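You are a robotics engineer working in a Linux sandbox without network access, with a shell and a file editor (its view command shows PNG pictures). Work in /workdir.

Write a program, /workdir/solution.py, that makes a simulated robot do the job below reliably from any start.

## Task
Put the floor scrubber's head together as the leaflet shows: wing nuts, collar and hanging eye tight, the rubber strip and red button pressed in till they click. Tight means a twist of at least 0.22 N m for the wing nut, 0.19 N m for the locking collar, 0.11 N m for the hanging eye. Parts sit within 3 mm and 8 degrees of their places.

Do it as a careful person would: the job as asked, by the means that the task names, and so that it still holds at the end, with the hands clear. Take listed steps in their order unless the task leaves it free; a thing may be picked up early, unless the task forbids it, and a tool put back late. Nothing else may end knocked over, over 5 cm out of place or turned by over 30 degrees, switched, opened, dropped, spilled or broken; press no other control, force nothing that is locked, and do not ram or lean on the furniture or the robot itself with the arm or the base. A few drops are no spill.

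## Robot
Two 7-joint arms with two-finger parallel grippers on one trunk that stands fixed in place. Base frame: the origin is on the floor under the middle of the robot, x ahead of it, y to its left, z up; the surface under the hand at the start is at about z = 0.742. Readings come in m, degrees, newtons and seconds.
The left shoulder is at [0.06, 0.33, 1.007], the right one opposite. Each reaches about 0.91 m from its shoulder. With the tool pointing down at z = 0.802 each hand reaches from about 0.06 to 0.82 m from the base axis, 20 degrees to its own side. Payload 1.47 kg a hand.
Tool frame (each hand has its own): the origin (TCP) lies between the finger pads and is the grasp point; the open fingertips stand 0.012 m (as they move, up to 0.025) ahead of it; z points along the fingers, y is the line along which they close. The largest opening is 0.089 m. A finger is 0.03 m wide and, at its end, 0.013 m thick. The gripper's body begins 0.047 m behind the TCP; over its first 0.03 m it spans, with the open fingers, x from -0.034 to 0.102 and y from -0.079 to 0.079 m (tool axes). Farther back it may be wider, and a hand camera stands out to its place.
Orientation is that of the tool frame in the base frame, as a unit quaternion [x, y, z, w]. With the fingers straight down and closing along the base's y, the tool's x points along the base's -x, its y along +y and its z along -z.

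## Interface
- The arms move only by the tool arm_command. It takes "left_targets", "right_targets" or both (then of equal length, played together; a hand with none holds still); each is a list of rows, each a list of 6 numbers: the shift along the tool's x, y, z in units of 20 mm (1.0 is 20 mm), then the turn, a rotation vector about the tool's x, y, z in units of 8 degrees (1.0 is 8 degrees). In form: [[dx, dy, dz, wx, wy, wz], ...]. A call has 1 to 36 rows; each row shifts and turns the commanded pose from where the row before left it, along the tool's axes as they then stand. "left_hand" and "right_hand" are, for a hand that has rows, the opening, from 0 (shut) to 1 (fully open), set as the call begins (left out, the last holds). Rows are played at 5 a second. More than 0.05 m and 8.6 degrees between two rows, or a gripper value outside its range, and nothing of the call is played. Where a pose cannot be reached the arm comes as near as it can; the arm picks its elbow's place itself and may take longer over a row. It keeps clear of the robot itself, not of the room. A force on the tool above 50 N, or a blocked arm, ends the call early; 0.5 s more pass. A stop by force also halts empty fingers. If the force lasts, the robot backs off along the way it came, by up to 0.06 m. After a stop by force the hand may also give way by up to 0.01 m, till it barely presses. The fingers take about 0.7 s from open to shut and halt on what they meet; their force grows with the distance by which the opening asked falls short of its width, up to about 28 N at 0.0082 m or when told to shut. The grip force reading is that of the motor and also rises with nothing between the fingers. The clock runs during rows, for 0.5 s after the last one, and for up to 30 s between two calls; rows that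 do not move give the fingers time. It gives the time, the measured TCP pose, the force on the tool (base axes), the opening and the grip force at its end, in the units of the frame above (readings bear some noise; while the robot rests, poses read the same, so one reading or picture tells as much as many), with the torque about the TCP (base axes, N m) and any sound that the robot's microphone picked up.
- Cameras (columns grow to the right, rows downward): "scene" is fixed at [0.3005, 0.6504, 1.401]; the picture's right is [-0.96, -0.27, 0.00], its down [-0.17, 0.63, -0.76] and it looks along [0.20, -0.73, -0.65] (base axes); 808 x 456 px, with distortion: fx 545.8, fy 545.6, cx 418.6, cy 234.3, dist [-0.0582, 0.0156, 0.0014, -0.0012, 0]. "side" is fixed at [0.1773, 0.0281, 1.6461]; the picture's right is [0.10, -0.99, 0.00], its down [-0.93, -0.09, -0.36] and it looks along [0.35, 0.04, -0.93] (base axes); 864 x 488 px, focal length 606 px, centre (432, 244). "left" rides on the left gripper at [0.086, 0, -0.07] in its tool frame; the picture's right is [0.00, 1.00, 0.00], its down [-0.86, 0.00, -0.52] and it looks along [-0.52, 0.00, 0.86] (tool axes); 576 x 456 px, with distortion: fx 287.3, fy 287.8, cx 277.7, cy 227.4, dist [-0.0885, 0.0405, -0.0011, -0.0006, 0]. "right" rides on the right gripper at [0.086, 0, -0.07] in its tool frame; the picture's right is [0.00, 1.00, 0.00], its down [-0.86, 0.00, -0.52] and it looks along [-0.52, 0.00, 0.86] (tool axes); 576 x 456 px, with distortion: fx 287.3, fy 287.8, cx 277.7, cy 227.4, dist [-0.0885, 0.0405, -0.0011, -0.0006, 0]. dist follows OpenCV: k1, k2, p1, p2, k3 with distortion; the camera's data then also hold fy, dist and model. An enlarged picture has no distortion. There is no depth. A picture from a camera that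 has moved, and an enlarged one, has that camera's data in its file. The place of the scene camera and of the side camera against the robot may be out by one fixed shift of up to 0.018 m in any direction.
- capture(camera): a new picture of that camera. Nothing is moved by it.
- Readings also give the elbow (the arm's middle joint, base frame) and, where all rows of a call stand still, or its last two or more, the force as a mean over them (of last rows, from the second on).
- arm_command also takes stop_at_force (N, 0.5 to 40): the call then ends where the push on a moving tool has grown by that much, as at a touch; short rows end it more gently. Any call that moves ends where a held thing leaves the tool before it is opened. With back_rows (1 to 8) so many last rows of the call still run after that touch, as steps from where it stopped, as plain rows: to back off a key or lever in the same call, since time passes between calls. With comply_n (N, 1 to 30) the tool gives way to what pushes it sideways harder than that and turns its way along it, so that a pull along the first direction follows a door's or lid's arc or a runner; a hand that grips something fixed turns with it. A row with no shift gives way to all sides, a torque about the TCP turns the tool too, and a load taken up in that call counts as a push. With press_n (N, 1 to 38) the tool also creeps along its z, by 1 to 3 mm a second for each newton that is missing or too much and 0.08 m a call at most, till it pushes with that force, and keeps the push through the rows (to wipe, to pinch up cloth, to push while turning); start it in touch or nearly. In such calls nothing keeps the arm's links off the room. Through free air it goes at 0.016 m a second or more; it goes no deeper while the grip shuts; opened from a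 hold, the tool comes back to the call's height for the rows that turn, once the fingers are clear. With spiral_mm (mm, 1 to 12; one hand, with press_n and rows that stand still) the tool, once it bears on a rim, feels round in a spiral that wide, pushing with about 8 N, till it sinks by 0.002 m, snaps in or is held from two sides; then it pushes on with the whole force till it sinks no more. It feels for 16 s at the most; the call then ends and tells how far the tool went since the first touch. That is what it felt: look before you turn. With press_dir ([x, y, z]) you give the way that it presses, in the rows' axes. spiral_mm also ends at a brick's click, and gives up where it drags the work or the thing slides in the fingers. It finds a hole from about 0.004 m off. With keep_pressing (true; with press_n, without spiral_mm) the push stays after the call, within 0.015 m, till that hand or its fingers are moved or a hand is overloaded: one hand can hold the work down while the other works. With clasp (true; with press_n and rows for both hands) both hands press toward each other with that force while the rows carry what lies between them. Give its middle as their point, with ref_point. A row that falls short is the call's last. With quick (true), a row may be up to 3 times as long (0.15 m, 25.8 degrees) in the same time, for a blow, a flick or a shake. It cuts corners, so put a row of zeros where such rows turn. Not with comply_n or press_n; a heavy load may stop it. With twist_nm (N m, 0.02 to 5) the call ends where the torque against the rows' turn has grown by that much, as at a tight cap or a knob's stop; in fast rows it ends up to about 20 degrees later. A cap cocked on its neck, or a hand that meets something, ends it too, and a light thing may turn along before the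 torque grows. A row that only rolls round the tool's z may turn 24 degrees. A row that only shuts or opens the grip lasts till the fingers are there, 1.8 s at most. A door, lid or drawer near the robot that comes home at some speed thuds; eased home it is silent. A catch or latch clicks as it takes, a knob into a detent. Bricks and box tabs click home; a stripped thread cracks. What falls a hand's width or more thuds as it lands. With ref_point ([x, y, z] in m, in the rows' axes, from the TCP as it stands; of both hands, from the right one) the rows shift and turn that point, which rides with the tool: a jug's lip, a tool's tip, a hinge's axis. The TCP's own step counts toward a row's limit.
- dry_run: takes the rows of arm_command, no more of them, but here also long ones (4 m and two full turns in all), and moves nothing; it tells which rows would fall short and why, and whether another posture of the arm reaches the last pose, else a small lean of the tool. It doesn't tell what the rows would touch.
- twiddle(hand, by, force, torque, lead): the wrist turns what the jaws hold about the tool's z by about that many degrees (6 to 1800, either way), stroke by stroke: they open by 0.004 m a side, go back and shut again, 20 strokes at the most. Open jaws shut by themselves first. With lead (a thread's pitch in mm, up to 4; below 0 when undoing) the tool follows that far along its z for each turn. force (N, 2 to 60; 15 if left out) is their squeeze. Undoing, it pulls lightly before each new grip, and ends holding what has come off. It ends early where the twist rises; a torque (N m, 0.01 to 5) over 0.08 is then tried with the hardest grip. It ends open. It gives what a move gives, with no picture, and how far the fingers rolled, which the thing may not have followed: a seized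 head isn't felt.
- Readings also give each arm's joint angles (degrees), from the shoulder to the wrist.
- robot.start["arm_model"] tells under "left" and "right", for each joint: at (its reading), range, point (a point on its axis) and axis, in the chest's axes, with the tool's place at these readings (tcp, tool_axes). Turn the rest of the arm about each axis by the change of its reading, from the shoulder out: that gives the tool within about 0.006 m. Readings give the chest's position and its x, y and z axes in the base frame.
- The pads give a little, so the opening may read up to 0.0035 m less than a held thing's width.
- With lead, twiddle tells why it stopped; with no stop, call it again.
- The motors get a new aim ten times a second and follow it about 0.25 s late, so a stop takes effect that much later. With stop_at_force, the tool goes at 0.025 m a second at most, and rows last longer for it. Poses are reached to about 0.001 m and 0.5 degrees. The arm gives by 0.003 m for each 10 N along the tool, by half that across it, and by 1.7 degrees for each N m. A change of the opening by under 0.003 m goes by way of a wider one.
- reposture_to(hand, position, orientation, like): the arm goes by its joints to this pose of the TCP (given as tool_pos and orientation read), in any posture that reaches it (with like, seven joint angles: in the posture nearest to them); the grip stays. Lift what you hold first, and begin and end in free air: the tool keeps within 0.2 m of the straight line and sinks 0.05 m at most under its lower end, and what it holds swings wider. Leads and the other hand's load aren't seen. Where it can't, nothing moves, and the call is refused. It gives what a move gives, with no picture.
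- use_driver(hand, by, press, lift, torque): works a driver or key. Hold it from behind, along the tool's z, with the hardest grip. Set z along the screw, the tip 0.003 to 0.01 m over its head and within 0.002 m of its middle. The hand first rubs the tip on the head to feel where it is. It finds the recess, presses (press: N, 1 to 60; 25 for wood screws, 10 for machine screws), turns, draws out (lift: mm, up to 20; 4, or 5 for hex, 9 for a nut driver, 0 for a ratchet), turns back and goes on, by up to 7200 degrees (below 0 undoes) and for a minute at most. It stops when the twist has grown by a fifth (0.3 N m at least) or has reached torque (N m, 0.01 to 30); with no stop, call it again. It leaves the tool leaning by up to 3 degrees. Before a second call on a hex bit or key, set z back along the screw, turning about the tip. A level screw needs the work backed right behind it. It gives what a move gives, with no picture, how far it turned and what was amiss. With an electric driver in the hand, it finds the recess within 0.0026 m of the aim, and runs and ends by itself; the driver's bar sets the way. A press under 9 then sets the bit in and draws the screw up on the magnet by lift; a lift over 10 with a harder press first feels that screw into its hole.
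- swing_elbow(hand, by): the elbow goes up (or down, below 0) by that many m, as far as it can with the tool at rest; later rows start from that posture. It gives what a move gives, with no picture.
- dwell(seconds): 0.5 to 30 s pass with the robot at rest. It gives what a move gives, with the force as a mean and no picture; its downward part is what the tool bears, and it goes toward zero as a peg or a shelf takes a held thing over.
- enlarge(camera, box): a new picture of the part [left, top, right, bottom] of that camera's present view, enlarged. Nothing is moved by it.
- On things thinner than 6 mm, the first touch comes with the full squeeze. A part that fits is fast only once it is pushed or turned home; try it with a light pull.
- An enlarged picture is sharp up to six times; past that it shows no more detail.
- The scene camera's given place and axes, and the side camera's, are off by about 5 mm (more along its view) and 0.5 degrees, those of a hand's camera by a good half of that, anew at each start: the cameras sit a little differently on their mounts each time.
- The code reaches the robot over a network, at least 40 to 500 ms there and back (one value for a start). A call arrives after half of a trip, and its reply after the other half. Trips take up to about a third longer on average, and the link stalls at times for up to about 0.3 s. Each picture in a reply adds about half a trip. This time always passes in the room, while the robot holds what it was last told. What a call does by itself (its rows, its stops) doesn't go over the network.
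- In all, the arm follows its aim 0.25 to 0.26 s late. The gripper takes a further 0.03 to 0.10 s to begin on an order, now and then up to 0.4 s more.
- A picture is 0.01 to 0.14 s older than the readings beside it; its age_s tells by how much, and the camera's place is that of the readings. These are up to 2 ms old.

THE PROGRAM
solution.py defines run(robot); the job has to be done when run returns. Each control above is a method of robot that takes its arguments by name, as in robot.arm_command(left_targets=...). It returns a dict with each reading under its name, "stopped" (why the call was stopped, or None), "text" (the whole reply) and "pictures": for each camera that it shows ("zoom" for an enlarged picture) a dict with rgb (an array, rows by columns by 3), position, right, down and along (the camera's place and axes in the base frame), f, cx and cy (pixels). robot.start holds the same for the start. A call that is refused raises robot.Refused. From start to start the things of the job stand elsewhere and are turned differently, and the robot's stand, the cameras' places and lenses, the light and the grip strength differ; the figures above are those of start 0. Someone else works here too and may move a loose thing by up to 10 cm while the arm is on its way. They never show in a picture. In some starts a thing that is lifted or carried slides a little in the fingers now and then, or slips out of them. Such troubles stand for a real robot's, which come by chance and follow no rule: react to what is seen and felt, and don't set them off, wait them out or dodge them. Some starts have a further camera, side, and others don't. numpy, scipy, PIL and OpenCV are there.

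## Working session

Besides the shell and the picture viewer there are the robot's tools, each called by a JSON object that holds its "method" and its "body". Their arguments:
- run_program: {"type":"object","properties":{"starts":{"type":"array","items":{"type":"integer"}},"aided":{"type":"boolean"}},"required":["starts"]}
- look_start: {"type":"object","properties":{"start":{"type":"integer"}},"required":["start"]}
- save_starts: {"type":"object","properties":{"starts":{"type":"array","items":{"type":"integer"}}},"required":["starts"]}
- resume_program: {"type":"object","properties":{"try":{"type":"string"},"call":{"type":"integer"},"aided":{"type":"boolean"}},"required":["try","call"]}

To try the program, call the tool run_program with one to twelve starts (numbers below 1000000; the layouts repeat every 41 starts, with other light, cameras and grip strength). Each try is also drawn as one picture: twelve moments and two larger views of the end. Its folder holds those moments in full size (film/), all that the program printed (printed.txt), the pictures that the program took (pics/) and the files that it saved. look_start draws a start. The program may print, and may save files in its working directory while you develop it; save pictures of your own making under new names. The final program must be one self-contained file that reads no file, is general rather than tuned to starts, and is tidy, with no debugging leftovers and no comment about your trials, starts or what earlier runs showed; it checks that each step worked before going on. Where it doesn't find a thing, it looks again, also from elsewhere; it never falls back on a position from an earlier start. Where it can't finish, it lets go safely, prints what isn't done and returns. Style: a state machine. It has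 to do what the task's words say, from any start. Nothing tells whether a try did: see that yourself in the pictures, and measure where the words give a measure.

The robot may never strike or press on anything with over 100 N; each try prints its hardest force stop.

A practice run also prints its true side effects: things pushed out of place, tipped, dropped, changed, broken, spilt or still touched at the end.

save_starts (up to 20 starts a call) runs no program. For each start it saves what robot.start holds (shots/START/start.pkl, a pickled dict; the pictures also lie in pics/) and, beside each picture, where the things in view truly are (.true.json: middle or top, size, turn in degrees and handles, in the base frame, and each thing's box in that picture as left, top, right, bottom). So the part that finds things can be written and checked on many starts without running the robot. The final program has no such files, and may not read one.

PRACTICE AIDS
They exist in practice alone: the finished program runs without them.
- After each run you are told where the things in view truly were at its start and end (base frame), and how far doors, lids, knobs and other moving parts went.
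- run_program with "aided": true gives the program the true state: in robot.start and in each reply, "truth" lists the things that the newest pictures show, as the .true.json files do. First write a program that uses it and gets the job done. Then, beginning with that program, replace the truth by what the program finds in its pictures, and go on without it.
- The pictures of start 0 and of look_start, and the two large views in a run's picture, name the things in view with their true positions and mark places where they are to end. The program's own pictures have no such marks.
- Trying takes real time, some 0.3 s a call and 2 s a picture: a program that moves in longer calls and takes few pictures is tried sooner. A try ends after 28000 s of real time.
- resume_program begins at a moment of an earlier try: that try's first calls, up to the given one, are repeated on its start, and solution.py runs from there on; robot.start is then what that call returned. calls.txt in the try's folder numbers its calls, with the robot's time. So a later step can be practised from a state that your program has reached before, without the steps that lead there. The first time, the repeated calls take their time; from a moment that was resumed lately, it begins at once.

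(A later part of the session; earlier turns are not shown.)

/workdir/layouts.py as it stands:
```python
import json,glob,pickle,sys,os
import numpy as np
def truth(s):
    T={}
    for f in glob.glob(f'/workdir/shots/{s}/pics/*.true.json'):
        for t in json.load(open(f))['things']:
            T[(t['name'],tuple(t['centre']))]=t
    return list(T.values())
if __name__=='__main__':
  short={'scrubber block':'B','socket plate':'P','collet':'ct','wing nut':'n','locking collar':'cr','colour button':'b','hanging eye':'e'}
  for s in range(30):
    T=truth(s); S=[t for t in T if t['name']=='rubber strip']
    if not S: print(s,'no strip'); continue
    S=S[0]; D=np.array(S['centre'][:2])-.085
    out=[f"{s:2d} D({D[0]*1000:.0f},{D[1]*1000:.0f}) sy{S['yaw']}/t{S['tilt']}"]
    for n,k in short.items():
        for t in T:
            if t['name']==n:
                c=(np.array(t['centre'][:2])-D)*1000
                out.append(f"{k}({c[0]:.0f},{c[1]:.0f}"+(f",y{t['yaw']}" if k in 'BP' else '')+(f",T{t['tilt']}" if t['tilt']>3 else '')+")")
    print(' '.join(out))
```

```bash
cd /workdir; cat src/p70_job.py
```

```text
# ---------------------------------------------------------------- the job

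MOST_SETBACKS = 10
MOST_HOPS = 18
MOST_DRIFT = 40


class State(Enum):
    """Each state is the method of Job of that name, which gives the state that follows."""
    SURVEY = 'survey'
    CALIBRATE = 'calibrate'
    SORT = 'sort'
    CHOOSE = 'choose'
    LOOK = 'look'
    PLAN = 'plan'
    MAKE_ROOM = 'make_room'
    NUDGE = 'nudge'
    PICK = 'pick'
    SET_DOWN = 'set_down'
    CARRY = 'carry'
    INSERT = 'insert'
    INSERT_STRIP = 'insert_strip'
    CHECK = 'check'
    SCREW = 'screw'
    PRESS = 'press'
    RECOVER = 'recover'
    FINISH = 'finish'


class Job:
    def __init__(self, robot):
        readings = dict(robot.start)
        self.arms = [Arm(robot, side, readings) for side in ('left', 'right')]
        self.world = World(self.arms)
        self.part = self.world.parts[0]
        self.setbacks = self.surveys = self.stopovers = 0
        self.calibrated = self.lost = self.room_made = False
        self.scans, self.views, self.doubted, self.barred = {}, [], [], []
        self.way = self.origin = self.holder = self.block_goal = None

    def run(self):
        for arm in self.arms:
            arm.straighten(arm.parking)
        state = State.SURVEY
        while state:
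            try:
                state = getattr(self, state.value)()
            except Setback as setback:
                print(f'{self.part.name}, {state.value}: {setback}')
                self.setbacks += 1
                self.lost |= setback.lost
                state = State.RECOVER if self.setbacks < MOST_SETBACKS else State.FINISH

    # ---- moves and looks that the states share

    def other(self, arm):
        return self.arms[arm is self.arms[0]]

    def travel(self, arm, goal, opening=None, without=None):
        """Takes a hand to a frame, after parking the other one unless that steadies the block."""
        if self.other(arm) is not self.holder:
            self.park(self.other(arm))
        self.cross(arm, goal, opening, without)

    def cross(self, arm, goal, opening=None, without=None):
        if arm.drift > MOST_DRIFT and not arm.load:
            arm.move(*clear_way(self.world, arm, arm.drawn_in(arm.aim.shifted(max(HIGH_UP - arm.aim.p[2], 0) * Z))))
            arm.straighten(arm.pose)
        arm.go(*clear_way(self.world, arm, goal, opening, without), opening=None if arm.load else opening, rest=2)

    def park(self, arm):
        if arm.aim.gap(arm.parking)[0] > 0.02:
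            self.cross(arm, arm.parking)
            if arm.drift > MOST_DRIFT / 3:
                arm.straighten(arm.parking)

    def visit(self, points, without=None, seen=(), arms=None, **options):
        """Brings a hand camera close to the points; gives that arm."""
        arm, tool = viewpoint(self.world, arms or self.arms, points, without, [view.camera.p for view in seen], **options)
        self.travel(arm, tool, LOOKING_OPENING)
        return arm

    def sight_block(self, arm, spot):
        """Finds the block anew from where the hand is; gives the views, that of the spot on the block first."""
        world = self.world
        views = [arm.look(world.block(spot), 0.075)] + [arm.look(world.block((x, 0, 0)), 0.1) for x in (-0.1, 0.1)]
        quality, pose = find_level(BLOCK_KIND, world.block, views, 0.012, 4, world.solids()[1:], spot)
        unmoved = np.all(np.less(pose.gap(world.block), (2.5 * MM, 1)))
        if quality < (0.2 if unmoved else 0.3) - 0.02 * self.setbacks:
            raise Setback('the block is not where it was', lost=True)
        world.block = pose
        return views

    def sight_load(self, arm):
        """Finds how the held part sits in the fingers now."""
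        pose = arm.pose @ arm.load.pose
        pinched = Pose(pose(self.way.grasp.point), arm.pose.R)
        others = [solid for solid in self.world.solids() if solid[0] is not self.part.shape]
        quality, pose = find_in_hand(self.part.kind, pose, pinched, arm.look_over(self.part.shape, pose, 0.012), others)
        if quality < 0.18 - 0.03 * self.setbacks and self.part.shape is not STRIP:
            raise Setback('it cannot be made out between the fingers')
        arm.load = arm.load._replace(pose=arm.pose.inv @ pose)

    def sight_seat(self, arm):
        """Finds the part's seat anew, unless the camera sees the block's top at too flat an angle."""
        world, base = self.world, self.part.base
        if self.sees_from_above(arm, arm.pose, self.part.seat.p):
            views = self.sight_block(arm, self.part.seat(self.part.entry * Z))
            if base:
                plate = fit(PLATE, world.block @ base.seated, views, (0.6, 0.6, 0, 0, 0, 0.6), FINE, world.solids(base)[1:])
                base.seated = world.block.inv @ plate

    def sight_end(self, arm, hold):
        """Finds the block anew from over the end by which it is held, if the camera can."""
        if self.sees_from_above(arm, arm.pose, hold.p):
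            self.sight_block(arm, hold.p)

    def sees_from_above(self, arm, tool, spot):
        return angle(tool(arm.mount.p) - self.world.block(spot), Z) < 58

    def holding(self, arm, pose):
        """The tool's frame that puts the held part at a pose over its seat."""
        return self.world.block @ Pose(self.part.seat.p, self.way.goal.pose.R) @ pose @ arm.load.pose.inv

    def held_pose(self, arm):
        """Where the held part is over its seat."""
        return (self.world.block @ Pose(self.part.seat.p, self.way.goal.pose.R)).inv @ arm.pose @ arm.load.pose

    def let_go(self, arm):
        """Opens the fingers a little, if they hold anything, and lifts them off."""
        arm.load = None
        if arm.squeezing:
            arm.grip(arm.width + 8 * MM)
        if arm is self.holder:
            self.holder = None
        if arm.pose.p[2] < 0.92:
            arm.move(arm.drawn_in(lifted(arm.pose, HOVER)), step=0.012)

    def steady(self, arm, hold, opening):
        """Grips the block by its end."""
        self.travel(arm, lifted(self.world.block @ hold, HOVER), opening)
        self.sight_end(arm, hold)
        tool = self.world.block @ hold
        if arm.feel(tool, 4, 5 * MM) or arm.pose.gap(tool)[0] > 4 * MM:
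            arm.unreached.append(tool)
            raise Setback('something is in the way beside the block', lost=True)
        self.holder = arm
        if abs(arm.grip(0) - 0.0575) > 4 * MM:
            raise Setback('the fingers missed the block', lost=True)

    # ---- finding everything

    def survey(self):
        """Scans the bench with both hand cameras, each time from slightly different places."""
        dx, dy = 0.04 * turn(Z, 120 * self.surveys)[0, :2] * bool(self.surveys)
        middle = self.world.board.p[1] if self.calibrated else 0.06
        self.surveys += 1
        for arm in self.arms:
            y = middle + 0.16 * arm.sign
            area = np.array(list(itertools.product(np.linspace(0.43, 0.79, 7), y + np.linspace(-0.28, 0.28, 10), [0.75])))
            near, far = np.array([0.55 + dx, y + dy, 1.09]), np.array([0.62 - abs(dx), y - dy, 1.08])
            self.scans[arm] = []
            for tool in (arm.frame(near, -140 * arm.sign), arm.frame(far, -heading(far - arm.shoulder), unit(0.1 * X - Z))):
                self.travel(arm, arm.drawn_in(tool), 0.0)
                self.scans[arm].append(arm.scan(area, 2.7))
        views = sum(self.scans.values(), [])
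        blocks = search(BLOCK_KIND, BLOCK_KIND.stances(BLOCK_LEVEL - 0.0225), views, (0.47, -0.25), (0.78, 0.33), count=3)
        if not blocks:
            raise Setback('the block was not seen', lost=True)
        if self.calibrated:
            self.world.block = levelled(best_fit(BLOCK_KIND, blocks, views, LEVEL)[1], BLOCK_LEVEL)
        else:
            self.world.block = blocks[0]
            level = BOARD_KIND.around(Pose(BOARD_LEVEL * Z), 4)
            self.world.board = search(BOARD_KIND, level, views, (0.5, -0.15), (0.75, 0.25), [(BLOCK, self.world.block)])[0]
        self.lost = False
        return State.SORT if self.calibrated else State.CALIBRATE

    def calibrate(self):
        """Measures how each camera sits on its hand, by looking at the block from three sides."""
        world = self.world
        for arm in self.arms[::-1]:
            along = arm.sign * np.sign(world.block.R[1, 0]) * X
            pairs = []
            for spin in np.array([-105, 0, 105]) * arm.sign + wrap(20 * self.setbacks, 50):
                self.visit(world.block([0.03 * along]), arms=[arm], distance=0.1, spins=(spin - 15, spin, spin + 15))
                pairs.append([arm.look(world.block(x * along), 0.11) for x in (0.09, -0.04)])
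            quality, block, mount = find_mount(world.block, pairs)
            if quality < 0.27 - 0.02 * self.setbacks:
                raise Setback('the views of the block do not agree', lost=True)
            world.block, arm.mount = block, mount
            for view in self.scans[arm]:
                view.mount = mount
        block = [(BLOCK, world.block)]
        world.board = find_level(BOARD_KIND, world.board, sum(self.scans.values(), []), 0.015, 2, block)[1]
        top = world.board(list(itertools.product(np.linspace(-0.1, 0.1, 20), np.linspace(-0.22, 0.22, 44), [0])))
        for arm, scans in self.scans.items():
            tones = np.concatenate([view.tones_at(top)[view.sees(top, block)] for view in scans])
            arm.wood = arm.wood + np.median(tones, axis=0)[1:]
            for view in scans:
                view.adjust(arm.mount, arm.wood)
        self.calibrated = True
        return State.SORT

    def sort(self):
        dropped = self.part.kind if self.origin else None
        sort_out(self.world, sum(self.scans.values(), []), self.doubted, dropped)
        return State.CHOOSE

    def choose(self):
        """Goes on with the first part of the leaflet that is not done."""
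        part = next((part for part in self.world.parts if not part.done), None)
        if part is None:
            return State.FINISH
        if part is not self.part:
            self.part, self.setbacks, self.stopovers = part, 0, 0
            self.room_made, self.origin, self.barred = False, None, []
        return State.CHECK if part.seated else State.LOOK

    # ---- taking a part to its seat

    def look(self):
        """Measures the loose part closely, from two sides."""
        part = self.part
        if not part.lying:
            raise Setback('it was not seen', lost=True)
        self.views = []
        for _ in range(2):
            arm = self.visit(part.lying(part.shape.skin), part, self.views)
            self.views += arm.look_over(part.shape, part.lying, 0.03)
        quality, pose = find_part(part.kind, part.lying, self.views, self.world.solids(part))
        if quality < {STRIP: 0.18, PLATE: 0.28}.get(part.shape, 0.35) - 0.008 * self.setbacks:
            if doubts(self.doubted, part.kind, pose) and colouring(part.kind, pose, self.views) > 0.2 and self.may_move():
                part.lying = pose
                return State.NUDGE
            raise self.doubt('it is not where it was seen')
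        part.lying = pose
        return State.PLAN

    def doubt(self, reason):
        """The setback for a part that is not where it was thought to lie; that place counts for less from now on."""
        self.doubted.append((self.part.kind, self.part.lying(self.part.shape.centre)))
        return Setback(reason, lost=True)

    def may_move(self):
        """Counts one more move of the part to a better place, and tells whether that is still within bounds."""
        self.stopovers += 1
        return self.stopovers <= 3 + self.setbacks

    def followable(self, ways, frame):
        """The first of the ways that the arm can really follow; after setbacks the very first are passed over."""
        passed = None
        for count, way in enumerate(itertools.islice(ways, 20)):
            start = picking_frame(way.arm, self.part.lying, way.grasp, way.start)
            ends = [frame @ pose @ way.grasp.tool for pose in way.goal.passes]
            self.park(self.other(way.arm))
            if way.arm.can_follow(lifted(start, HOVER), start, lifted(ends[0], HOVER), *ends):
                passed = way
                if count >= self.setbacks - 1:
                    break
        return passed

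    def plan(self):
        """Chooses hand and grasp: straight to the seat if that can be, else by way of a stopover."""
        world, part = self.world, self.part
        direct = self.stopovers >= 3 or not part.sunken
        self.way = self.followable(carries_to_seat(world, part), world.block) if direct else None
        cost = self.way.cost if self.way else np.inf
        if direct and cost > 12 and not self.room_made and world.block.gap(part.lying)[0] < 0.18:
            self.block_goal, eased = elbow_room(world, part)
            if eased < cost - 4:
                return State.MAKE_ROOM
        if not self.way:
            if not self.may_move():
                raise Setback('it cannot be brought into a better position', lost=True)
            self.way = self.followable(detours(world, part), Pose())
        return State.PICK if self.way else State.NUDGE

    def nudge(self):
        """Slides the part a little way with shut fingers, since it cannot be taken or made out as it lies."""
        ways = nudges(self.world, self.part)
        if not ways:
            raise Setback('no hand can get at it as it lies', lost=True)
        _, arm, start, shift = min(ways, key=lambda way: sum(angle(way[-1], barred) < 50 for barred in self.barred))
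        self.travel(arm, lifted(start, HOVER), 0.0)
        if arm.feel(start, 3, 4 * MM) or arm.feel(start.shifted(shift), 6, 3 * MM):
            self.barred.append(shift)
        self.part.lying = self.part.lying.shifted(unit(shift) * max((arm.pose.p - start.p) @ unit(shift) - NUDGE_GAP, 0))
        back = arm.pose.shifted(3 * MM * (Z - unit(shift)))
        arm.move(back, lifted(back, HOVER), step=0.008)
        return State.LOOK

    def make_room(self):
        """Slides the block a little away from the part."""
        self.room_made = True
        shift = self.block_goal.p - self.world.block.p
        options = [(cost, arm, hold, opening) for arm in self.arms for cost, hold, opening in holds(self.world, arm)[:1]]
        if options:
            _, arm, hold, opening = min(options, key=lambda option: option[0])
            self.steady(arm, hold, opening)
            arm.feel(arm.pose.shifted(shift), 10, 3 * MM)
            self.world.block = levelled(arm.pose @ hold.inv, BLOCK_LEVEL)
            self.let_go(arm)
            self.sight_end(arm, hold)
        return State.LOOK

    def pick(self):
        """Takes a last look from just above the part, comes down on it feeling its way, grips and lifts."""
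        part, (_, arm, grasp, start, goal) = self.part, self.way
        self.travel(arm, lifted(picking_frame(arm, part.lying, grasp, start), HOVER), grasp.opening)
        views, others = arm.look_over(part.shape, part.lying, 0.02), self.world.solids(part)
        part.lying = fit(part.shape, part.lying, views + self.views, (0.7, 0.7, 0.5, 0, 0, 2), FINE, others)
        shown = np.any([view.sees(part.lying(part.shape.skin), others) for view in views], axis=0).mean()
        if shown > 0.4 and merit(part.kind, part.lying, views, others) < 0.13:
            raise self.doubt('it has been moved')
        tool = picking_frame(arm, part.lying, grasp, start)
        spare = tool(hand_dots(round(grasp.width, 3)))[:, 2].min() - part.lying(part.shape.corners)[:, 2].min()
        flat = angle(part.lying.axis, Z) > 45 and spare < 2 * MM
        if not arm.feel(lifted(tool, 5 * MM), 3, 4 * MM):
            arm.feel(lifted(tool, -spare - 1 * MM) if flat else tool, 2.5)
        if arm.pose.gap(tool)[0] > 3.5 * MM:
            raise Setback('the fingers met something on the way down')
        if abs(arm.grip(0) - grasp.width) > min(3.5 * MM, 0.6 * grasp.width):
            raise self.doubt('the fingers did not close on it as expected')
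        held = arm.pose.inv @ part.lying.spun(start[0])
        point = held(grasp.point)
        held = held.turned(swing(held.R @ grasp.tool.R[:, 1], Y), point).shifted(-point[1] * Y)
        arm.load, self.origin, part.lying = Load(part.shape, held, arm.width), arm.pose @ held, None
        arm.clicked = False
        arm.go(lifted(tool, HOVER), step=0.007, rest=2)
        self.sight_load(arm)
        return State.SET_DOWN if goal.side is None else State.CARRY

    def put_down(self, arm, pose):
        """Sets the held part down at a pose on the bench."""
        tool = pose @ arm.load.pose.inv
        self.travel(arm, lifted(tool, HOVER))
        if not arm.feel(lifted(tool, 5 * MM), 3, 4 * MM):
            arm.feel(lifted(tool, -6 * MM), 2)
        self.part.lying = arm.pose @ arm.load.pose
        self.let_go(arm)

    def set_down(self):
        self.put_down(self.way.arm, self.way.goal.pose)
        return State.LOOK

    def carry(self):
        """Brings the part over its seat, and measures both there."""
        world, part, arm = self.world, self.part, self.way.arm
        over = Pose((part.entry + 0.016) * Z)
        if not self.sees_from_above(arm, self.holding(arm, over), part.seat.p):
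            self.visit(world.seat(part)([part.entry * Z]), arms=[arm], distance=0.09)
            self.sight_seat(arm)
            self.sight_load(arm)
        self.travel(arm, self.holding(arm, over))
        self.sight_seat(arm)
        self.sight_load(arm)
        if arm.strain(self.holding(arm, Pose()), slack=0.008) == np.inf:
            raise Setback('it has turned too far in the fingers')
        return State.INSERT_STRIP if part.shape is STRIP else State.INSERT

    def release_in_seat(self, arm):
        part, height = self.part, self.held_pose(arm).p[2]
        part.seated = Pose(part.seat.p + min(height, part.rest) * Z, self.way.goal.pose.R)
        part.clicked = part.fast = part.engaged = arm.clicked and bool(part.pressed_at)
        self.let_go(arm)
        return State.CHECK

    def insert(self):
        """Lowers the part into its seat; where it meets the rim, lifts it, measures again and tries close by."""
        part, arm = self.part, self.way.arm
        for hop in range(MOST_HOPS):
            aside = 0.4 * MM * np.sqrt(max(hop - 1, 0)) * turn(Z, 137.5 * hop)[0]
            arm.go(self.holding(arm, Pose(aside + (part.entry + 2.5 * MM) * Z)), step=0.008)
            bottom = self.holding(arm, Pose(aside + (part.rest - 0.7 * MM) * Z))
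            enough = min(part.enough + hop * 0.5 * MM, part.enough + 2 * MM, part.entry - 3 * MM)
            arm.feel(bottom, 2)
            if enough < self.held_pose(arm).p[2] < part.entry - 1 * MM:
                arm.feel(bottom, 5)
            if self.held_pose(arm).p[2] < enough:
                return self.release_in_seat(arm)
            arm.go(self.holding(arm, Pose((part.entry + 5 * MM) * Z)), step=0.005, rest=2)
            if hop % 3 == 0:
                self.sight_seat(arm)
            self.sight_load(arm)
        arm.go(self.holding(arm, Pose((part.entry + 0.016) * Z)))
        raise Setback('it does not go in')

    def insert_strip(self):
        """Sets one corner into the slot, squares the strip up in it, slides it to the end and lowers the rest."""
        part, arm, side = self.part, self.way.arm, self.way.goal.side

        def at(along, aside, height, pitch=STRIP_PITCH, roll=STRIP_ROLL):
            return self.holding(arm, strip_by_corner(side, along, aside, height, pitch, roll))

        for _ in range(4):
            arm.go(at(4, -1.4, 12), step=0.006)
            if arm.feel(at(4, -1.4, -8), 2):
                error = self.held_pose(arm)((-0.1, side * 2.9 * MM, 0))[2] - STRIP_TOUCH * MM
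                arm.load = arm.load._replace(pose=arm.pose.inv @ (arm.pose @ arm.load.pose).shifted(-error * Z))
            arm.move(at(4, 1.4, STRIP_TOUCH - 0.7), at(4, 0.6, -3.5, roll=0), step=1 * MM, twist=2.5)
            arm.move(at(-2.5, 0.3, -3.5, roll=0), step=2 * MM)
            arm.move(at(-2.5, 0.2, -3.5, 0, 0), twist=0.7)
            arm.feel(at(-2.5, 0.2, -16, 0, 0), 7)
            if arm.clicked or self.held_pose(arm).p[2] < part.enough:
                return self.release_in_seat(arm)
            arm.go(lifted(arm.pose, 0.022), step=0.005, rest=2)
            self.sight_seat(arm)
            self.sight_load(arm)
        raise Setback('it does not go in')

    # ---- making it fast

    def check(self):
        """Looks from two sides at how the part sits, and tells from that what is left to do."""
        world, part, views = self.world, self.part, []
        for _ in range(2):
            arm = self.visit((world.block @ part.seated)(part.shape.skin[part.shape.skin[:, 2] > 0.012]), part, views)
            views += self.sight_block(arm, part.seated(part.shape.centre))[:3 if part.shape.radius > 0.05 else 1]
        quality, seated = find_seated(world, part, views)
        height = seated.p[2]
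        if quality < 0.2 or np.linalg.norm((seated.p - part.seat.p)[:2]) > 2.5 * MM or angle(seated.axis, Z) > 7 \
                or height > part.enough + 1 * MM:
            if not part.engaged:
                part.lying, part.seated = world.block @ seated, None
            raise Setback('it does not sit in its seat', lost=part.engaged)
        part.seated = Pose(seated.p, turn(Z, heading(seated.R[:, 0])))
        if not part.fast and (part.thread or part.pressed_at):
            return State.SCREW if part.thread else State.PRESS
        if height > part.home + (3.5 if part.clicked else 1.8) * MM:
            part.fast = False
            if not part.engaged:
                part.lying, part.seated = world.block @ seated, None
            raise Setback('it is not fully home')
        part.seated.p[2], part.done = part.home, True
        return State.CHOOSE

    def screw(self):
        """Turns the part down by half turns, while the other hand steadies the block, until the twist is there."""
        world, part, thread = self.world, self.part, self.part.thread
        ways = screwings(world, part)
        if not ways:
            raise Setback('the hands have no room to turn it', lost=True)
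        _, worker, holder, hold, opening, axis, last = ways[min(self.setbacks // 2, len(ways) - 1)]
        self.steady(holder, hold, opening)
        height = part.seated.p[2]

        def at(spin):
            return turning_frame(worker, part, world.seat(part)(height * Z), spin, axis)

        wings = heading((world.block @ part.seated).R[:, 0]) - heading(at(0).R[:, 0])
        spin = last + 180 - (0 if part.kind.round else (last - wings) % 180)
        self.travel(worker, lifted(at(spin), HOVER), thread.opening * MM)
        self.sight_block(worker, part.seated.p)
        if worker.feel(at(spin), 4, 4 * MM):
            raise Setback('the fingers met something on the way down')
        part.engaged, turns, twists = True, 0.0, []
        while not part.fast:
            if turns > (part.rest - part.home) / (thread.pitch * MM) + 3:
                raise Setback('it does not get tight')
            if abs(worker.grip(0) - thread.width * MM) > 0.5 * thread.width * MM:
                raise Setback('the fingers did not close on it as expected')
            part.fast = self.stroke(worker, last, height - part.home < 0.7 * thread.pitch * MM, twists)
            now = worker.spin(worker.pose)
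            turns += (spin - now) / 360
            height, spin = max(height - thread.pitch * MM * (spin - now) / 360, part.home), now
            part.seated = Pose(part.seat.p + height * Z, turn(Z, heading(world.block.R.T @ worker.pose.R[:, 0])))
            if not part.fast and spin < last + 4:
                worker.turn_back(lifted(at(spin), BACKSTROKE_LIFT), at(spin + 180), thread.opening * MM)
                spin += 180
        self.let_go(worker)
        self.cross(worker, worker.drawn_in(lifted(worker.pose, 0.03)))
        self.let_go(holder)
        return State.CHECK

    def stroke(self, arm, last, near_home, twists):
        """Turns the gripped part as far as the spin `last`, in small steps once it is snug; tells whether it is tight.

        `twists` are those measured since it became snug.
        """
        thread = self.part.thread
        if not twists and not arm.roll(arm.spin(arm.pose) - last, thread.pitch * MM, 8 if near_home else 20, twist_nm=0.12):
            if arm.twist(1) < 0.12:
                return False
        while True:
            twists.append(arm.twist(3))
            if twists[-1] > thread.twist or (len(twists) >= 8 and np.mean(twists[-8:]) > 0.87 * thread.twist):
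                return True
            if len(twists) >= 6 and max(twists[-6:]) < 0.07:
                twists.clear()
                return False
            if arm.spin(arm.pose) < last + 4:
                return False
            arm.roll(2.5 if max(twists[-4:]) > 0.6 * thread.twist else 5, 0, 5)

    def press(self):
        """Presses on the part with shut fingers, harder each time, until it clicks."""
        world, part = self.world, self.part
        for force, point in itertools.product((10, 25), part.pressed_at):
            ways = pressings(world, part, point)
            if not ways:
                raise Setback('no hand has room to press it', lost=True)
            _, arm, tool = ways[0]
            self.travel(arm, lifted(tool, 0.02), 0.0)
            arm.clicked, part.engaged = False, True
            arm.go(lifted(tool, 4 * MM), step=0.008)
            arm.feel(lifted(tool, part.home - part.seated.p[2] - 0.4 * MM * force - 2 * MM), force)
            arm.go(lifted(tool, 0.02), step=0.012)
            if arm.clicked:
                part.clicked = True
                break
        part.fast = True
        return State.CHECK

    # ---- when things go wrong, and the end

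    def recover(self):
        """Puts back what is held and frees the hands; then looks for whatever has been lost sight of."""
        for arm in sorted(self.arms, key=lambda arm: arm is self.holder):
            if arm.load:
                arm.move(arm.drawn_in(lifted(arm.pose, 0.02)), step=0.007)
                self.put_down(arm, self.origin)
            self.let_go(arm)
        return State.SURVEY if self.lost or not self.calibrated else State.CHOOSE

    def finish(self):
        """Leaves the hands empty and clear, and tells what is not done."""
        for arm in sorted(self.arms, key=lambda arm: arm is self.holder):
            if arm.load:
                arm.move(arm.pose.shifted((BOARD_LEVEL - arm.pose.p[2]) * Z), step=3 * MM, stop_at_force=3)
            self.let_go(arm)
        for arm in self.arms:
            try:
                self.park(arm)
            except Setback:
                arm.move(arm.drawn_in(lifted(arm.pose, 0.1)))
        missing = [part.name for part in self.world.parts if not part.done]
        print('Not done: ' + ', '.join(missing) if missing else 'The scrubber head is put together.')


def run(robot):
    Job(robot).run()
```

```bash
cd /workdir; cat solution.py; cat tplan.py; cat devrun.py; cat q.py; ls shots
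```

```text
import sys; sys.path.insert(0,'/workdir')
from devrun import *
def run(robot): devrun(robot,)
from dev import *
from layouts import truth
KN={'socket plate':PLATE_KIND,'collet':COLLET_KIND,'wing nut':NUT_KIND,'locking collar':COLLAR_KIND,'rubber strip':STRIP_KIND,'colour button':BUTTON_KIND,'hanging eye':EYE_KIND}
def world_of(s,rng):
    st=pickle.load(open(f'shots/{s}/start.pkl','rb')); T=truth(s)
    W=World([Arm(None,x,st) for x in('left','right')])
    S=[t for t in T if t['name']=='rubber strip'][0]; W.board=Pose([S['centre'][0]-.085,S['centre'][1]-.085,.744])
    b=[t for t in T if t['name']=='scrubber block'][0]; W.block=Pose([*b['centre'][:2],.796],turn(Z,b['yaw']))
    T=sorted(T,key=lambda t:W.block.inv(t['centre'])[0])
    for t in T:
        if t['name'] in KN:
            k=KN[t['name']]; p=[p for p in W.parts if p.kind is k and not p.lying][0]
            if t['tilt']>45:
                way=min((w for w,_ in k.ways),key=lambda w:abs(w-t['tilt']))
                p.lying=resting(k.shape,turn(Z,rng.uniform(0,360))@turn(X,way),.744 if t['foot_top_z'][0]>.735 else .744).shifted([*t['centre'][:2],0])
            else:
                R=turn(Z,t['yaw'])@turn(Y,t['tilt']); p.lying=Pose(np.array(t['centre'])-R@k.shape.centre,R)
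                if t['tilt']<3: p.lying.p[2]=t['foot_top_z'][0]
    return W
def gstr(c,part,W):
    g=c.grasp; q=g.tool.inv(g.point)
    return f"{c.arm.side[0]}{c.cost:.0f}"+(f"/l{angle(g.tool.axis,-Z)*np.sign(g.tool.R[2,0]):.0f}" if angle(g.tool.axis,-Z)>1 else '')+(f"/u{q[0]*1000:.0f}" if abs(q[0])>1e-4 else '')+('/tilt' if c.start[1] else '')
def plan_all(W,rng):
    out=[]; t0=time.time()
    for p in W.parts:
        t1=time.time()
        c=next(carries_to_seat(W,p),None); o=p.name.split()[-1][:3]+(':T ' if angle(p.lying.axis,Z)>45 else ':')
        if not c or c.cost>12:
            b,cost=elbow_room(W,p)
            if cost<(c.cost if c else np.inf)-4: W.block=b; o+='shift(%s) '%(c and round(c.cost)); c=next(carries_to_seat(W,p),None)
        if not c:
            d=next(detours(W,p),None)
            if d:
                o+='via '+gstr(d,p,W)+'->t%.0f '%angle(d.goal.pose.axis,Z); p.lying=d.goal.pose; c=next(carries_to_seat(W,p),None)
        o+=gstr(c,p,W)+('/w%.0f'%(c.grasp.width*1000) if c.grasp.width<.005 else '') if c else 'NONE'
        p.lying=None; p.seated=p.seat.spun(0 if p.shape in(PLATE,STRIP) else rng.uniform(0,180))@Pose(p.home*Z)
        if p.thread:
            S=screwings(W,p); o+=(f"[{S[0].worker.side[0]}{S[0].cost:.0f}"+(f"/l{angle(S[0].axis,-Z):.0f}" if angle(S[0].axis,-Z)>1 else '')+"]" if S[0].cost>4 else '') if S else '[NONE]'
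        if time.time()-t1>8: o+='(%.0fs)'%(time.time()-t1)
        if len(o)>6: out.append(o)
    return ' '.join(out)
if __name__=='__main__':
  rng=np.random.default_rng(int(sys.argv[2]) if len(sys.argv)>2 else 0)
  for s in map(int,sys.argv[1].split(',')):
    if os.path.exists(f'v/sorted{s}.pkl'):
        from tsort import sorted_world
        W=sorted_world(s)
        if s==9: W.parts[5].lying.p+=[.0,-.002,.009]
        if s==29: W.parts[2].lying.p[2]-=.0005
    else: W=world_of(s,rng)
    print(s,plan_all(W,rng),flush=True)
"""development wrapper: logs states, fits and forces"""
import sys,os,time,traceback
import dev
from dev import *
LOG=[]; NS=vars(dev)
def pack(v): return dict(raw=cv2.imencode('.jpg',v.rgb,[1,93])[1],f=v.f,centre=v.centre,tool=(v.tool.p,v.tool.R),mount=(v.mount.p,v.mount.R),wood=v.wood[1:],blind=[(p.p,p.R) for _,p in v.blind])
SH={id(NS[n]):n for n in('BLOCK','PLATE','NUT','COLLET','COLLAR','EYE','BUTTON','STRIP','BOARD','GAUGE')}
CUR={}
def note(tag,shape,pose,views,others,guess=None,**k):
    LOG.append(dict(tag=tag,t=CUR['job'].arms[0].readings['t'],shape=SH[id(shape)],pose=(pose.p,pose.R),guess=guess and (guess.p,guess.R),views=[pack(v) for v in views if v.size[0]<700],others=[(SH[id(s)],p.p,p.R) for s,p in others],**k))
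    return len(LOG)-1
def rel(a,b):
    d=a.inv@b; return f"d{d.p*1000} r{Rotation.from_matrix(d.R).as_rotvec(degrees=True)}"
def terr(name,pose,shape):
    T=[t for t in CUR['job'].arms[0].readings.get('truth',[]) if t['name']==name.replace('red','colour')]
    if not T: return ''
    t=min(T,key=lambda t:np.linalg.norm(pose(shape.centre)-t['centre'])); return f"err{(pose(shape.centre)-t['centre'])*1000} tt{t['tilt']}"
def hook(name,after):
    f=NS[name]
    if hasattr(f,'hooked'): return
    def g(*a,**k):
        r=f(*a,**k); after(r,*a,**k); return r
    g.hooked=1; NS[name]=g
OUT=[sys.stdout]
def print(*a,flush=False,file=None):
    import builtins; builtins.print(*a,file=OUT[0],flush=True)
    if a and not a[0].startswith((' ','[')): builtins.print(*a)
NS['print']=print
def P(*a): print('     ',*a,flush=True)
hook('find_part',lambda r,kind,guess,views,others:P('part #%d'%note('part',kind.shape,r[1],views,others,guess),'q%.2f'%r[0],pstr(r[1]),terr(kind.name,r[1],kind.shape)))
hook('find_level',lambda r,kind,guess,views,reach,deg,others=(),spot=0:P(SH[id(kind.shape)],'#%d'%note('level',kind.shape,r[1],views,others,guess),'q%.2f'%r[0],'moved',(guess.inv@r[1]).p[:2]*1000,'%.2f'%heading((guess.inv@r[1]).R[:,0])))
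hook('find_in_hand',lambda r,kind,pose,pinched,views,others:P('hand #%d'%note('hand',kind.shape,r[1],views,others,pose,pinched=(pinched.p,pinched.R)),'q%.2f'%r[0],rel(pinched,r[1]@pose.inv@pinched),terr(kind.name,r[1],kind.shape)))
hook('find_seated',lambda r,world,part,views:P('seated #%d'%note('seated',part.shape,world.block@r[1],views,world.solids(part)),'q%.2f'%r[0],pstr(part.seat.inv@r[1]),terr(part.name,world.block@r[1],part.shape)))
hook('calibrate',lambda r,shape,start,guesses,views:P('mount',rel(NOM,r[1]),[round(agreement(shape,r[0],[v]),2) for v in views],note('cal',shape,r[0],views,[])))
hook('sort_out',lambda r,world,*a:[P(p.name,pstr(p.lying),terr(p.name,p.lying,p.shape)) if p.lying else P(p.name,'NOT FOUND') for p in world.parts if not p.seated])
_feel,_twist,_grip,_call,_follow=Arm.feel,Arm.twist,Arm.grip,Arm.call,Arm.can_follow
def feel(s,goal,force,step=MM):
    r=_feel(s,goal,force,step); j=CUR['job']
    P('feel',force,'TOUCH' if r else 'free','off',(s.pose.p-goal.p)*1000,'F',s.read('ft_force'),('held '+pstr(j.held_pose(s))) if s.load and j.way.goal.side is not None else ''); return r
def twist(s,n):
    r=_twist(s,n)
    if n>1: P('twist %.3f spin %.0f w %.1f'%(r,s.spin(s.pose),s.width*1000),'F',s.read('ft_force'))
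    return r
def call(s,control,**k):
    j0=s.read('joint angles'); t0=time.time(); r=_call(s,control,**k); CUR['calls']+=1; CUR['sim']=CUR.get('sim',0)+time.time()-t0
    if control in('reposture_to','swing_elbow'): P(control,s.side,j0[:3],s.read('joint angles')[:3])
    x=[l for l in r['text'].split('\n') if 'heard' in l or 'reach' in l]
    if x or (r.get('stopped') and 'as much as' not in r['stopped']): P('!!',s.side,control,(r.get('stopped') or '')[:150],[l[:200] for l in x])
    return r
def follow(s,*g):
    r=_follow(s,*g); CUR['calls']+=1
    if not r:
        fr=s.route(*g); rows=[row for a,b in zip((s.aim,*fr),fr) for row in rows_between(a,b,1.0,90)]
        P('dry run failed',s.side,len(rows),s.robot.dry_run(**{f'{s.side}_targets':rows})['text'][:400].replace('\n',' '))
    return r
def grip(s,o):
    r=_grip(s,o)
    if o==0 and CUR['state']!='screw': P('grip w %.1f'%(r*1000),'ff',s.read('finger_force'))
    elif o==0: CUR['ws'].append(round(r*1000,1))
    return r
Arm.feel,Arm.twist,Arm.call,Arm.can_follow,Arm.grip=feel,twist,call,follow,grip
def wrap_state(name):
    f=getattr(Job,name)
    def g(self):
        CUR['state']=name; CUR['ws']=[]
        print(f"[{self.arms[0].readings['t']:.0f}s real {time.time()-CUR['t0']:.0f} sim {CUR.get('sim',0):.0f} c{CUR['calls']}] {name.upper()} {self.part.name}",flush=True)
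        if name=='pick':
            w=self.way; g_=w.grasp; T=picking_frame(w.arm,self.part.lying,g_,w.start)
            P(w.arm.side,'cost %.1f'%w.cost,'w%.1f'%(g_.width*1000),'point in tool',g_.tool.inv(g_.point)*1000,'lean %.0f'%(angle(g_.tool.axis,-Z)*np.sign(g_.tool.R[2,0])),'picklean %.0f spin %.0f'%(angle(T.axis,-Z),w.arm.spin(T)),w.start,'side',w.goal.side)
        try: return f(self)
        except Setback:
            for a in self.arms: P(a.side,'j',a.read('joint angles'),'p',a.pose.p*1000,'aimgap %.1f'%(a.pose.gap(a.aim)[0]*1000),'F',a.read('ft_force'))
            raise
        finally:
            if CUR['ws']: P('widths',CUR['ws'])
    setattr(Job,name,g)
for s in State: wrap_state(s.value)
def devrun(robot,only=None,setup=None):
    OUT[0]=open('dev.txt','w'); LOG.clear(); j=Job(robot); CUR.update(job=j,t0=time.time(),calls=0)
    P({k:v for k,v in os.environ.items() if 'THREAD' in k},cv2.getNumThreads())
    if only is not None:
        for i,p in enumerate(j.world.parts): p.done=i not in only
    if setup: setup(j)
    try: j.run()
    except Exception: print(traceback.format_exc())
    import resource; P('peak MB',resource.getrusage(0).ru_maxrss//1024,'cpu %.0f'%time.process_time())
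    pickle.dump(LOG,open('log.pkl','wb'))
"""q.py RUN [starts]: digest of a dev run"""
import sys,glob,re
import numpy as np
for d in sorted(glob.glob(f'/workdir/runs/{sys.argv[1]}_start*'),key=lambda d:int(d.split('start')[1])):
    if sys.argv[2:] and d.split('start')[1] not in sys.argv[2:]: continue
    L=open((glob.glob(d+'/dev.txt')+[d+'/printed.txt'])[0]).read().split('\n'); print('==',d.split('/')[-1]); st=''; hops=0; tw=[]; shown=False; dry=0
    def out(l):
        global shown
        if not shown: print(st); shown=True
        print('   ',re.sub(r' +',' ',l.strip())[:170])
    for l in L:
        if l.startswith('['):
            if hops>2: out(f'{hops} touches')
            if tw: out(f'twists {len(tw)}: {tw[-4:]}')
            if dry: out(f'{dry} dry runs failed')
            st=re.sub(r'\[\d+s real (\d+) sim (\d+) ',r'[\1s ',l); hops=dry=0; tw=[]; shown=False
            if re.search('RECOVER|MAKE_ROOM|SET_DOWN|FINISH',l): print(st if 'FINISH' not in l else l); shown=True
            continue
        if not l.startswith(' '):
            if l.strip(): out('>>> '+l)
            continue
        q=re.search(r' q(\d\.\d+)',l); e=re.search(r'err\[(.*?)\]',l)
        if 'INSERT' in st and 'feel 2 TOUCH' in l: hops+=1
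        if 'twist ' in l and 'spin' in l: tw.append(float(l.split()[1]))
        elif 'dry run' in l: dry+=1
        elif '!!' in l and 'torque grew' not in l: out(l if 'snap' not in l else 'snap')
        elif 'NOT FOUND' in l or ' j [' in l or 'swing_elbow' in l: out(l)
        elif 'cost' in l and float(re.search(r'cost (\S+)',l)[1])>8: out(l)
        elif q and float(q[1])<(.33 if 'CALIB' not in st else .15): out(l)
        elif e and np.abs(np.array(e[1].split(),float)).max()>(1.6 if 'SORT' not in st else 4): out(l)
        elif 'hand #' in l and (np.abs(np.array(re.search(r'd\[(.*?)\]',l)[1].split(),float)).max()>.8 or np.abs(np.array(re.search(r' r\[(.*?)\]',l)[1].split(),float)).max()>2.5): out(l)
        elif 'BLOCK' in l and 'CALIB' not in st and np.abs(np.array(re.search(r'\[(.*?)\]',l)[1].split(),float)).max()>3: out(l)
0
1
10
11
12
13
14
15
16
17
18
19
2
20
21
22
23
24
25
26
27
28
29
3
4
5
6
7
8
9
```

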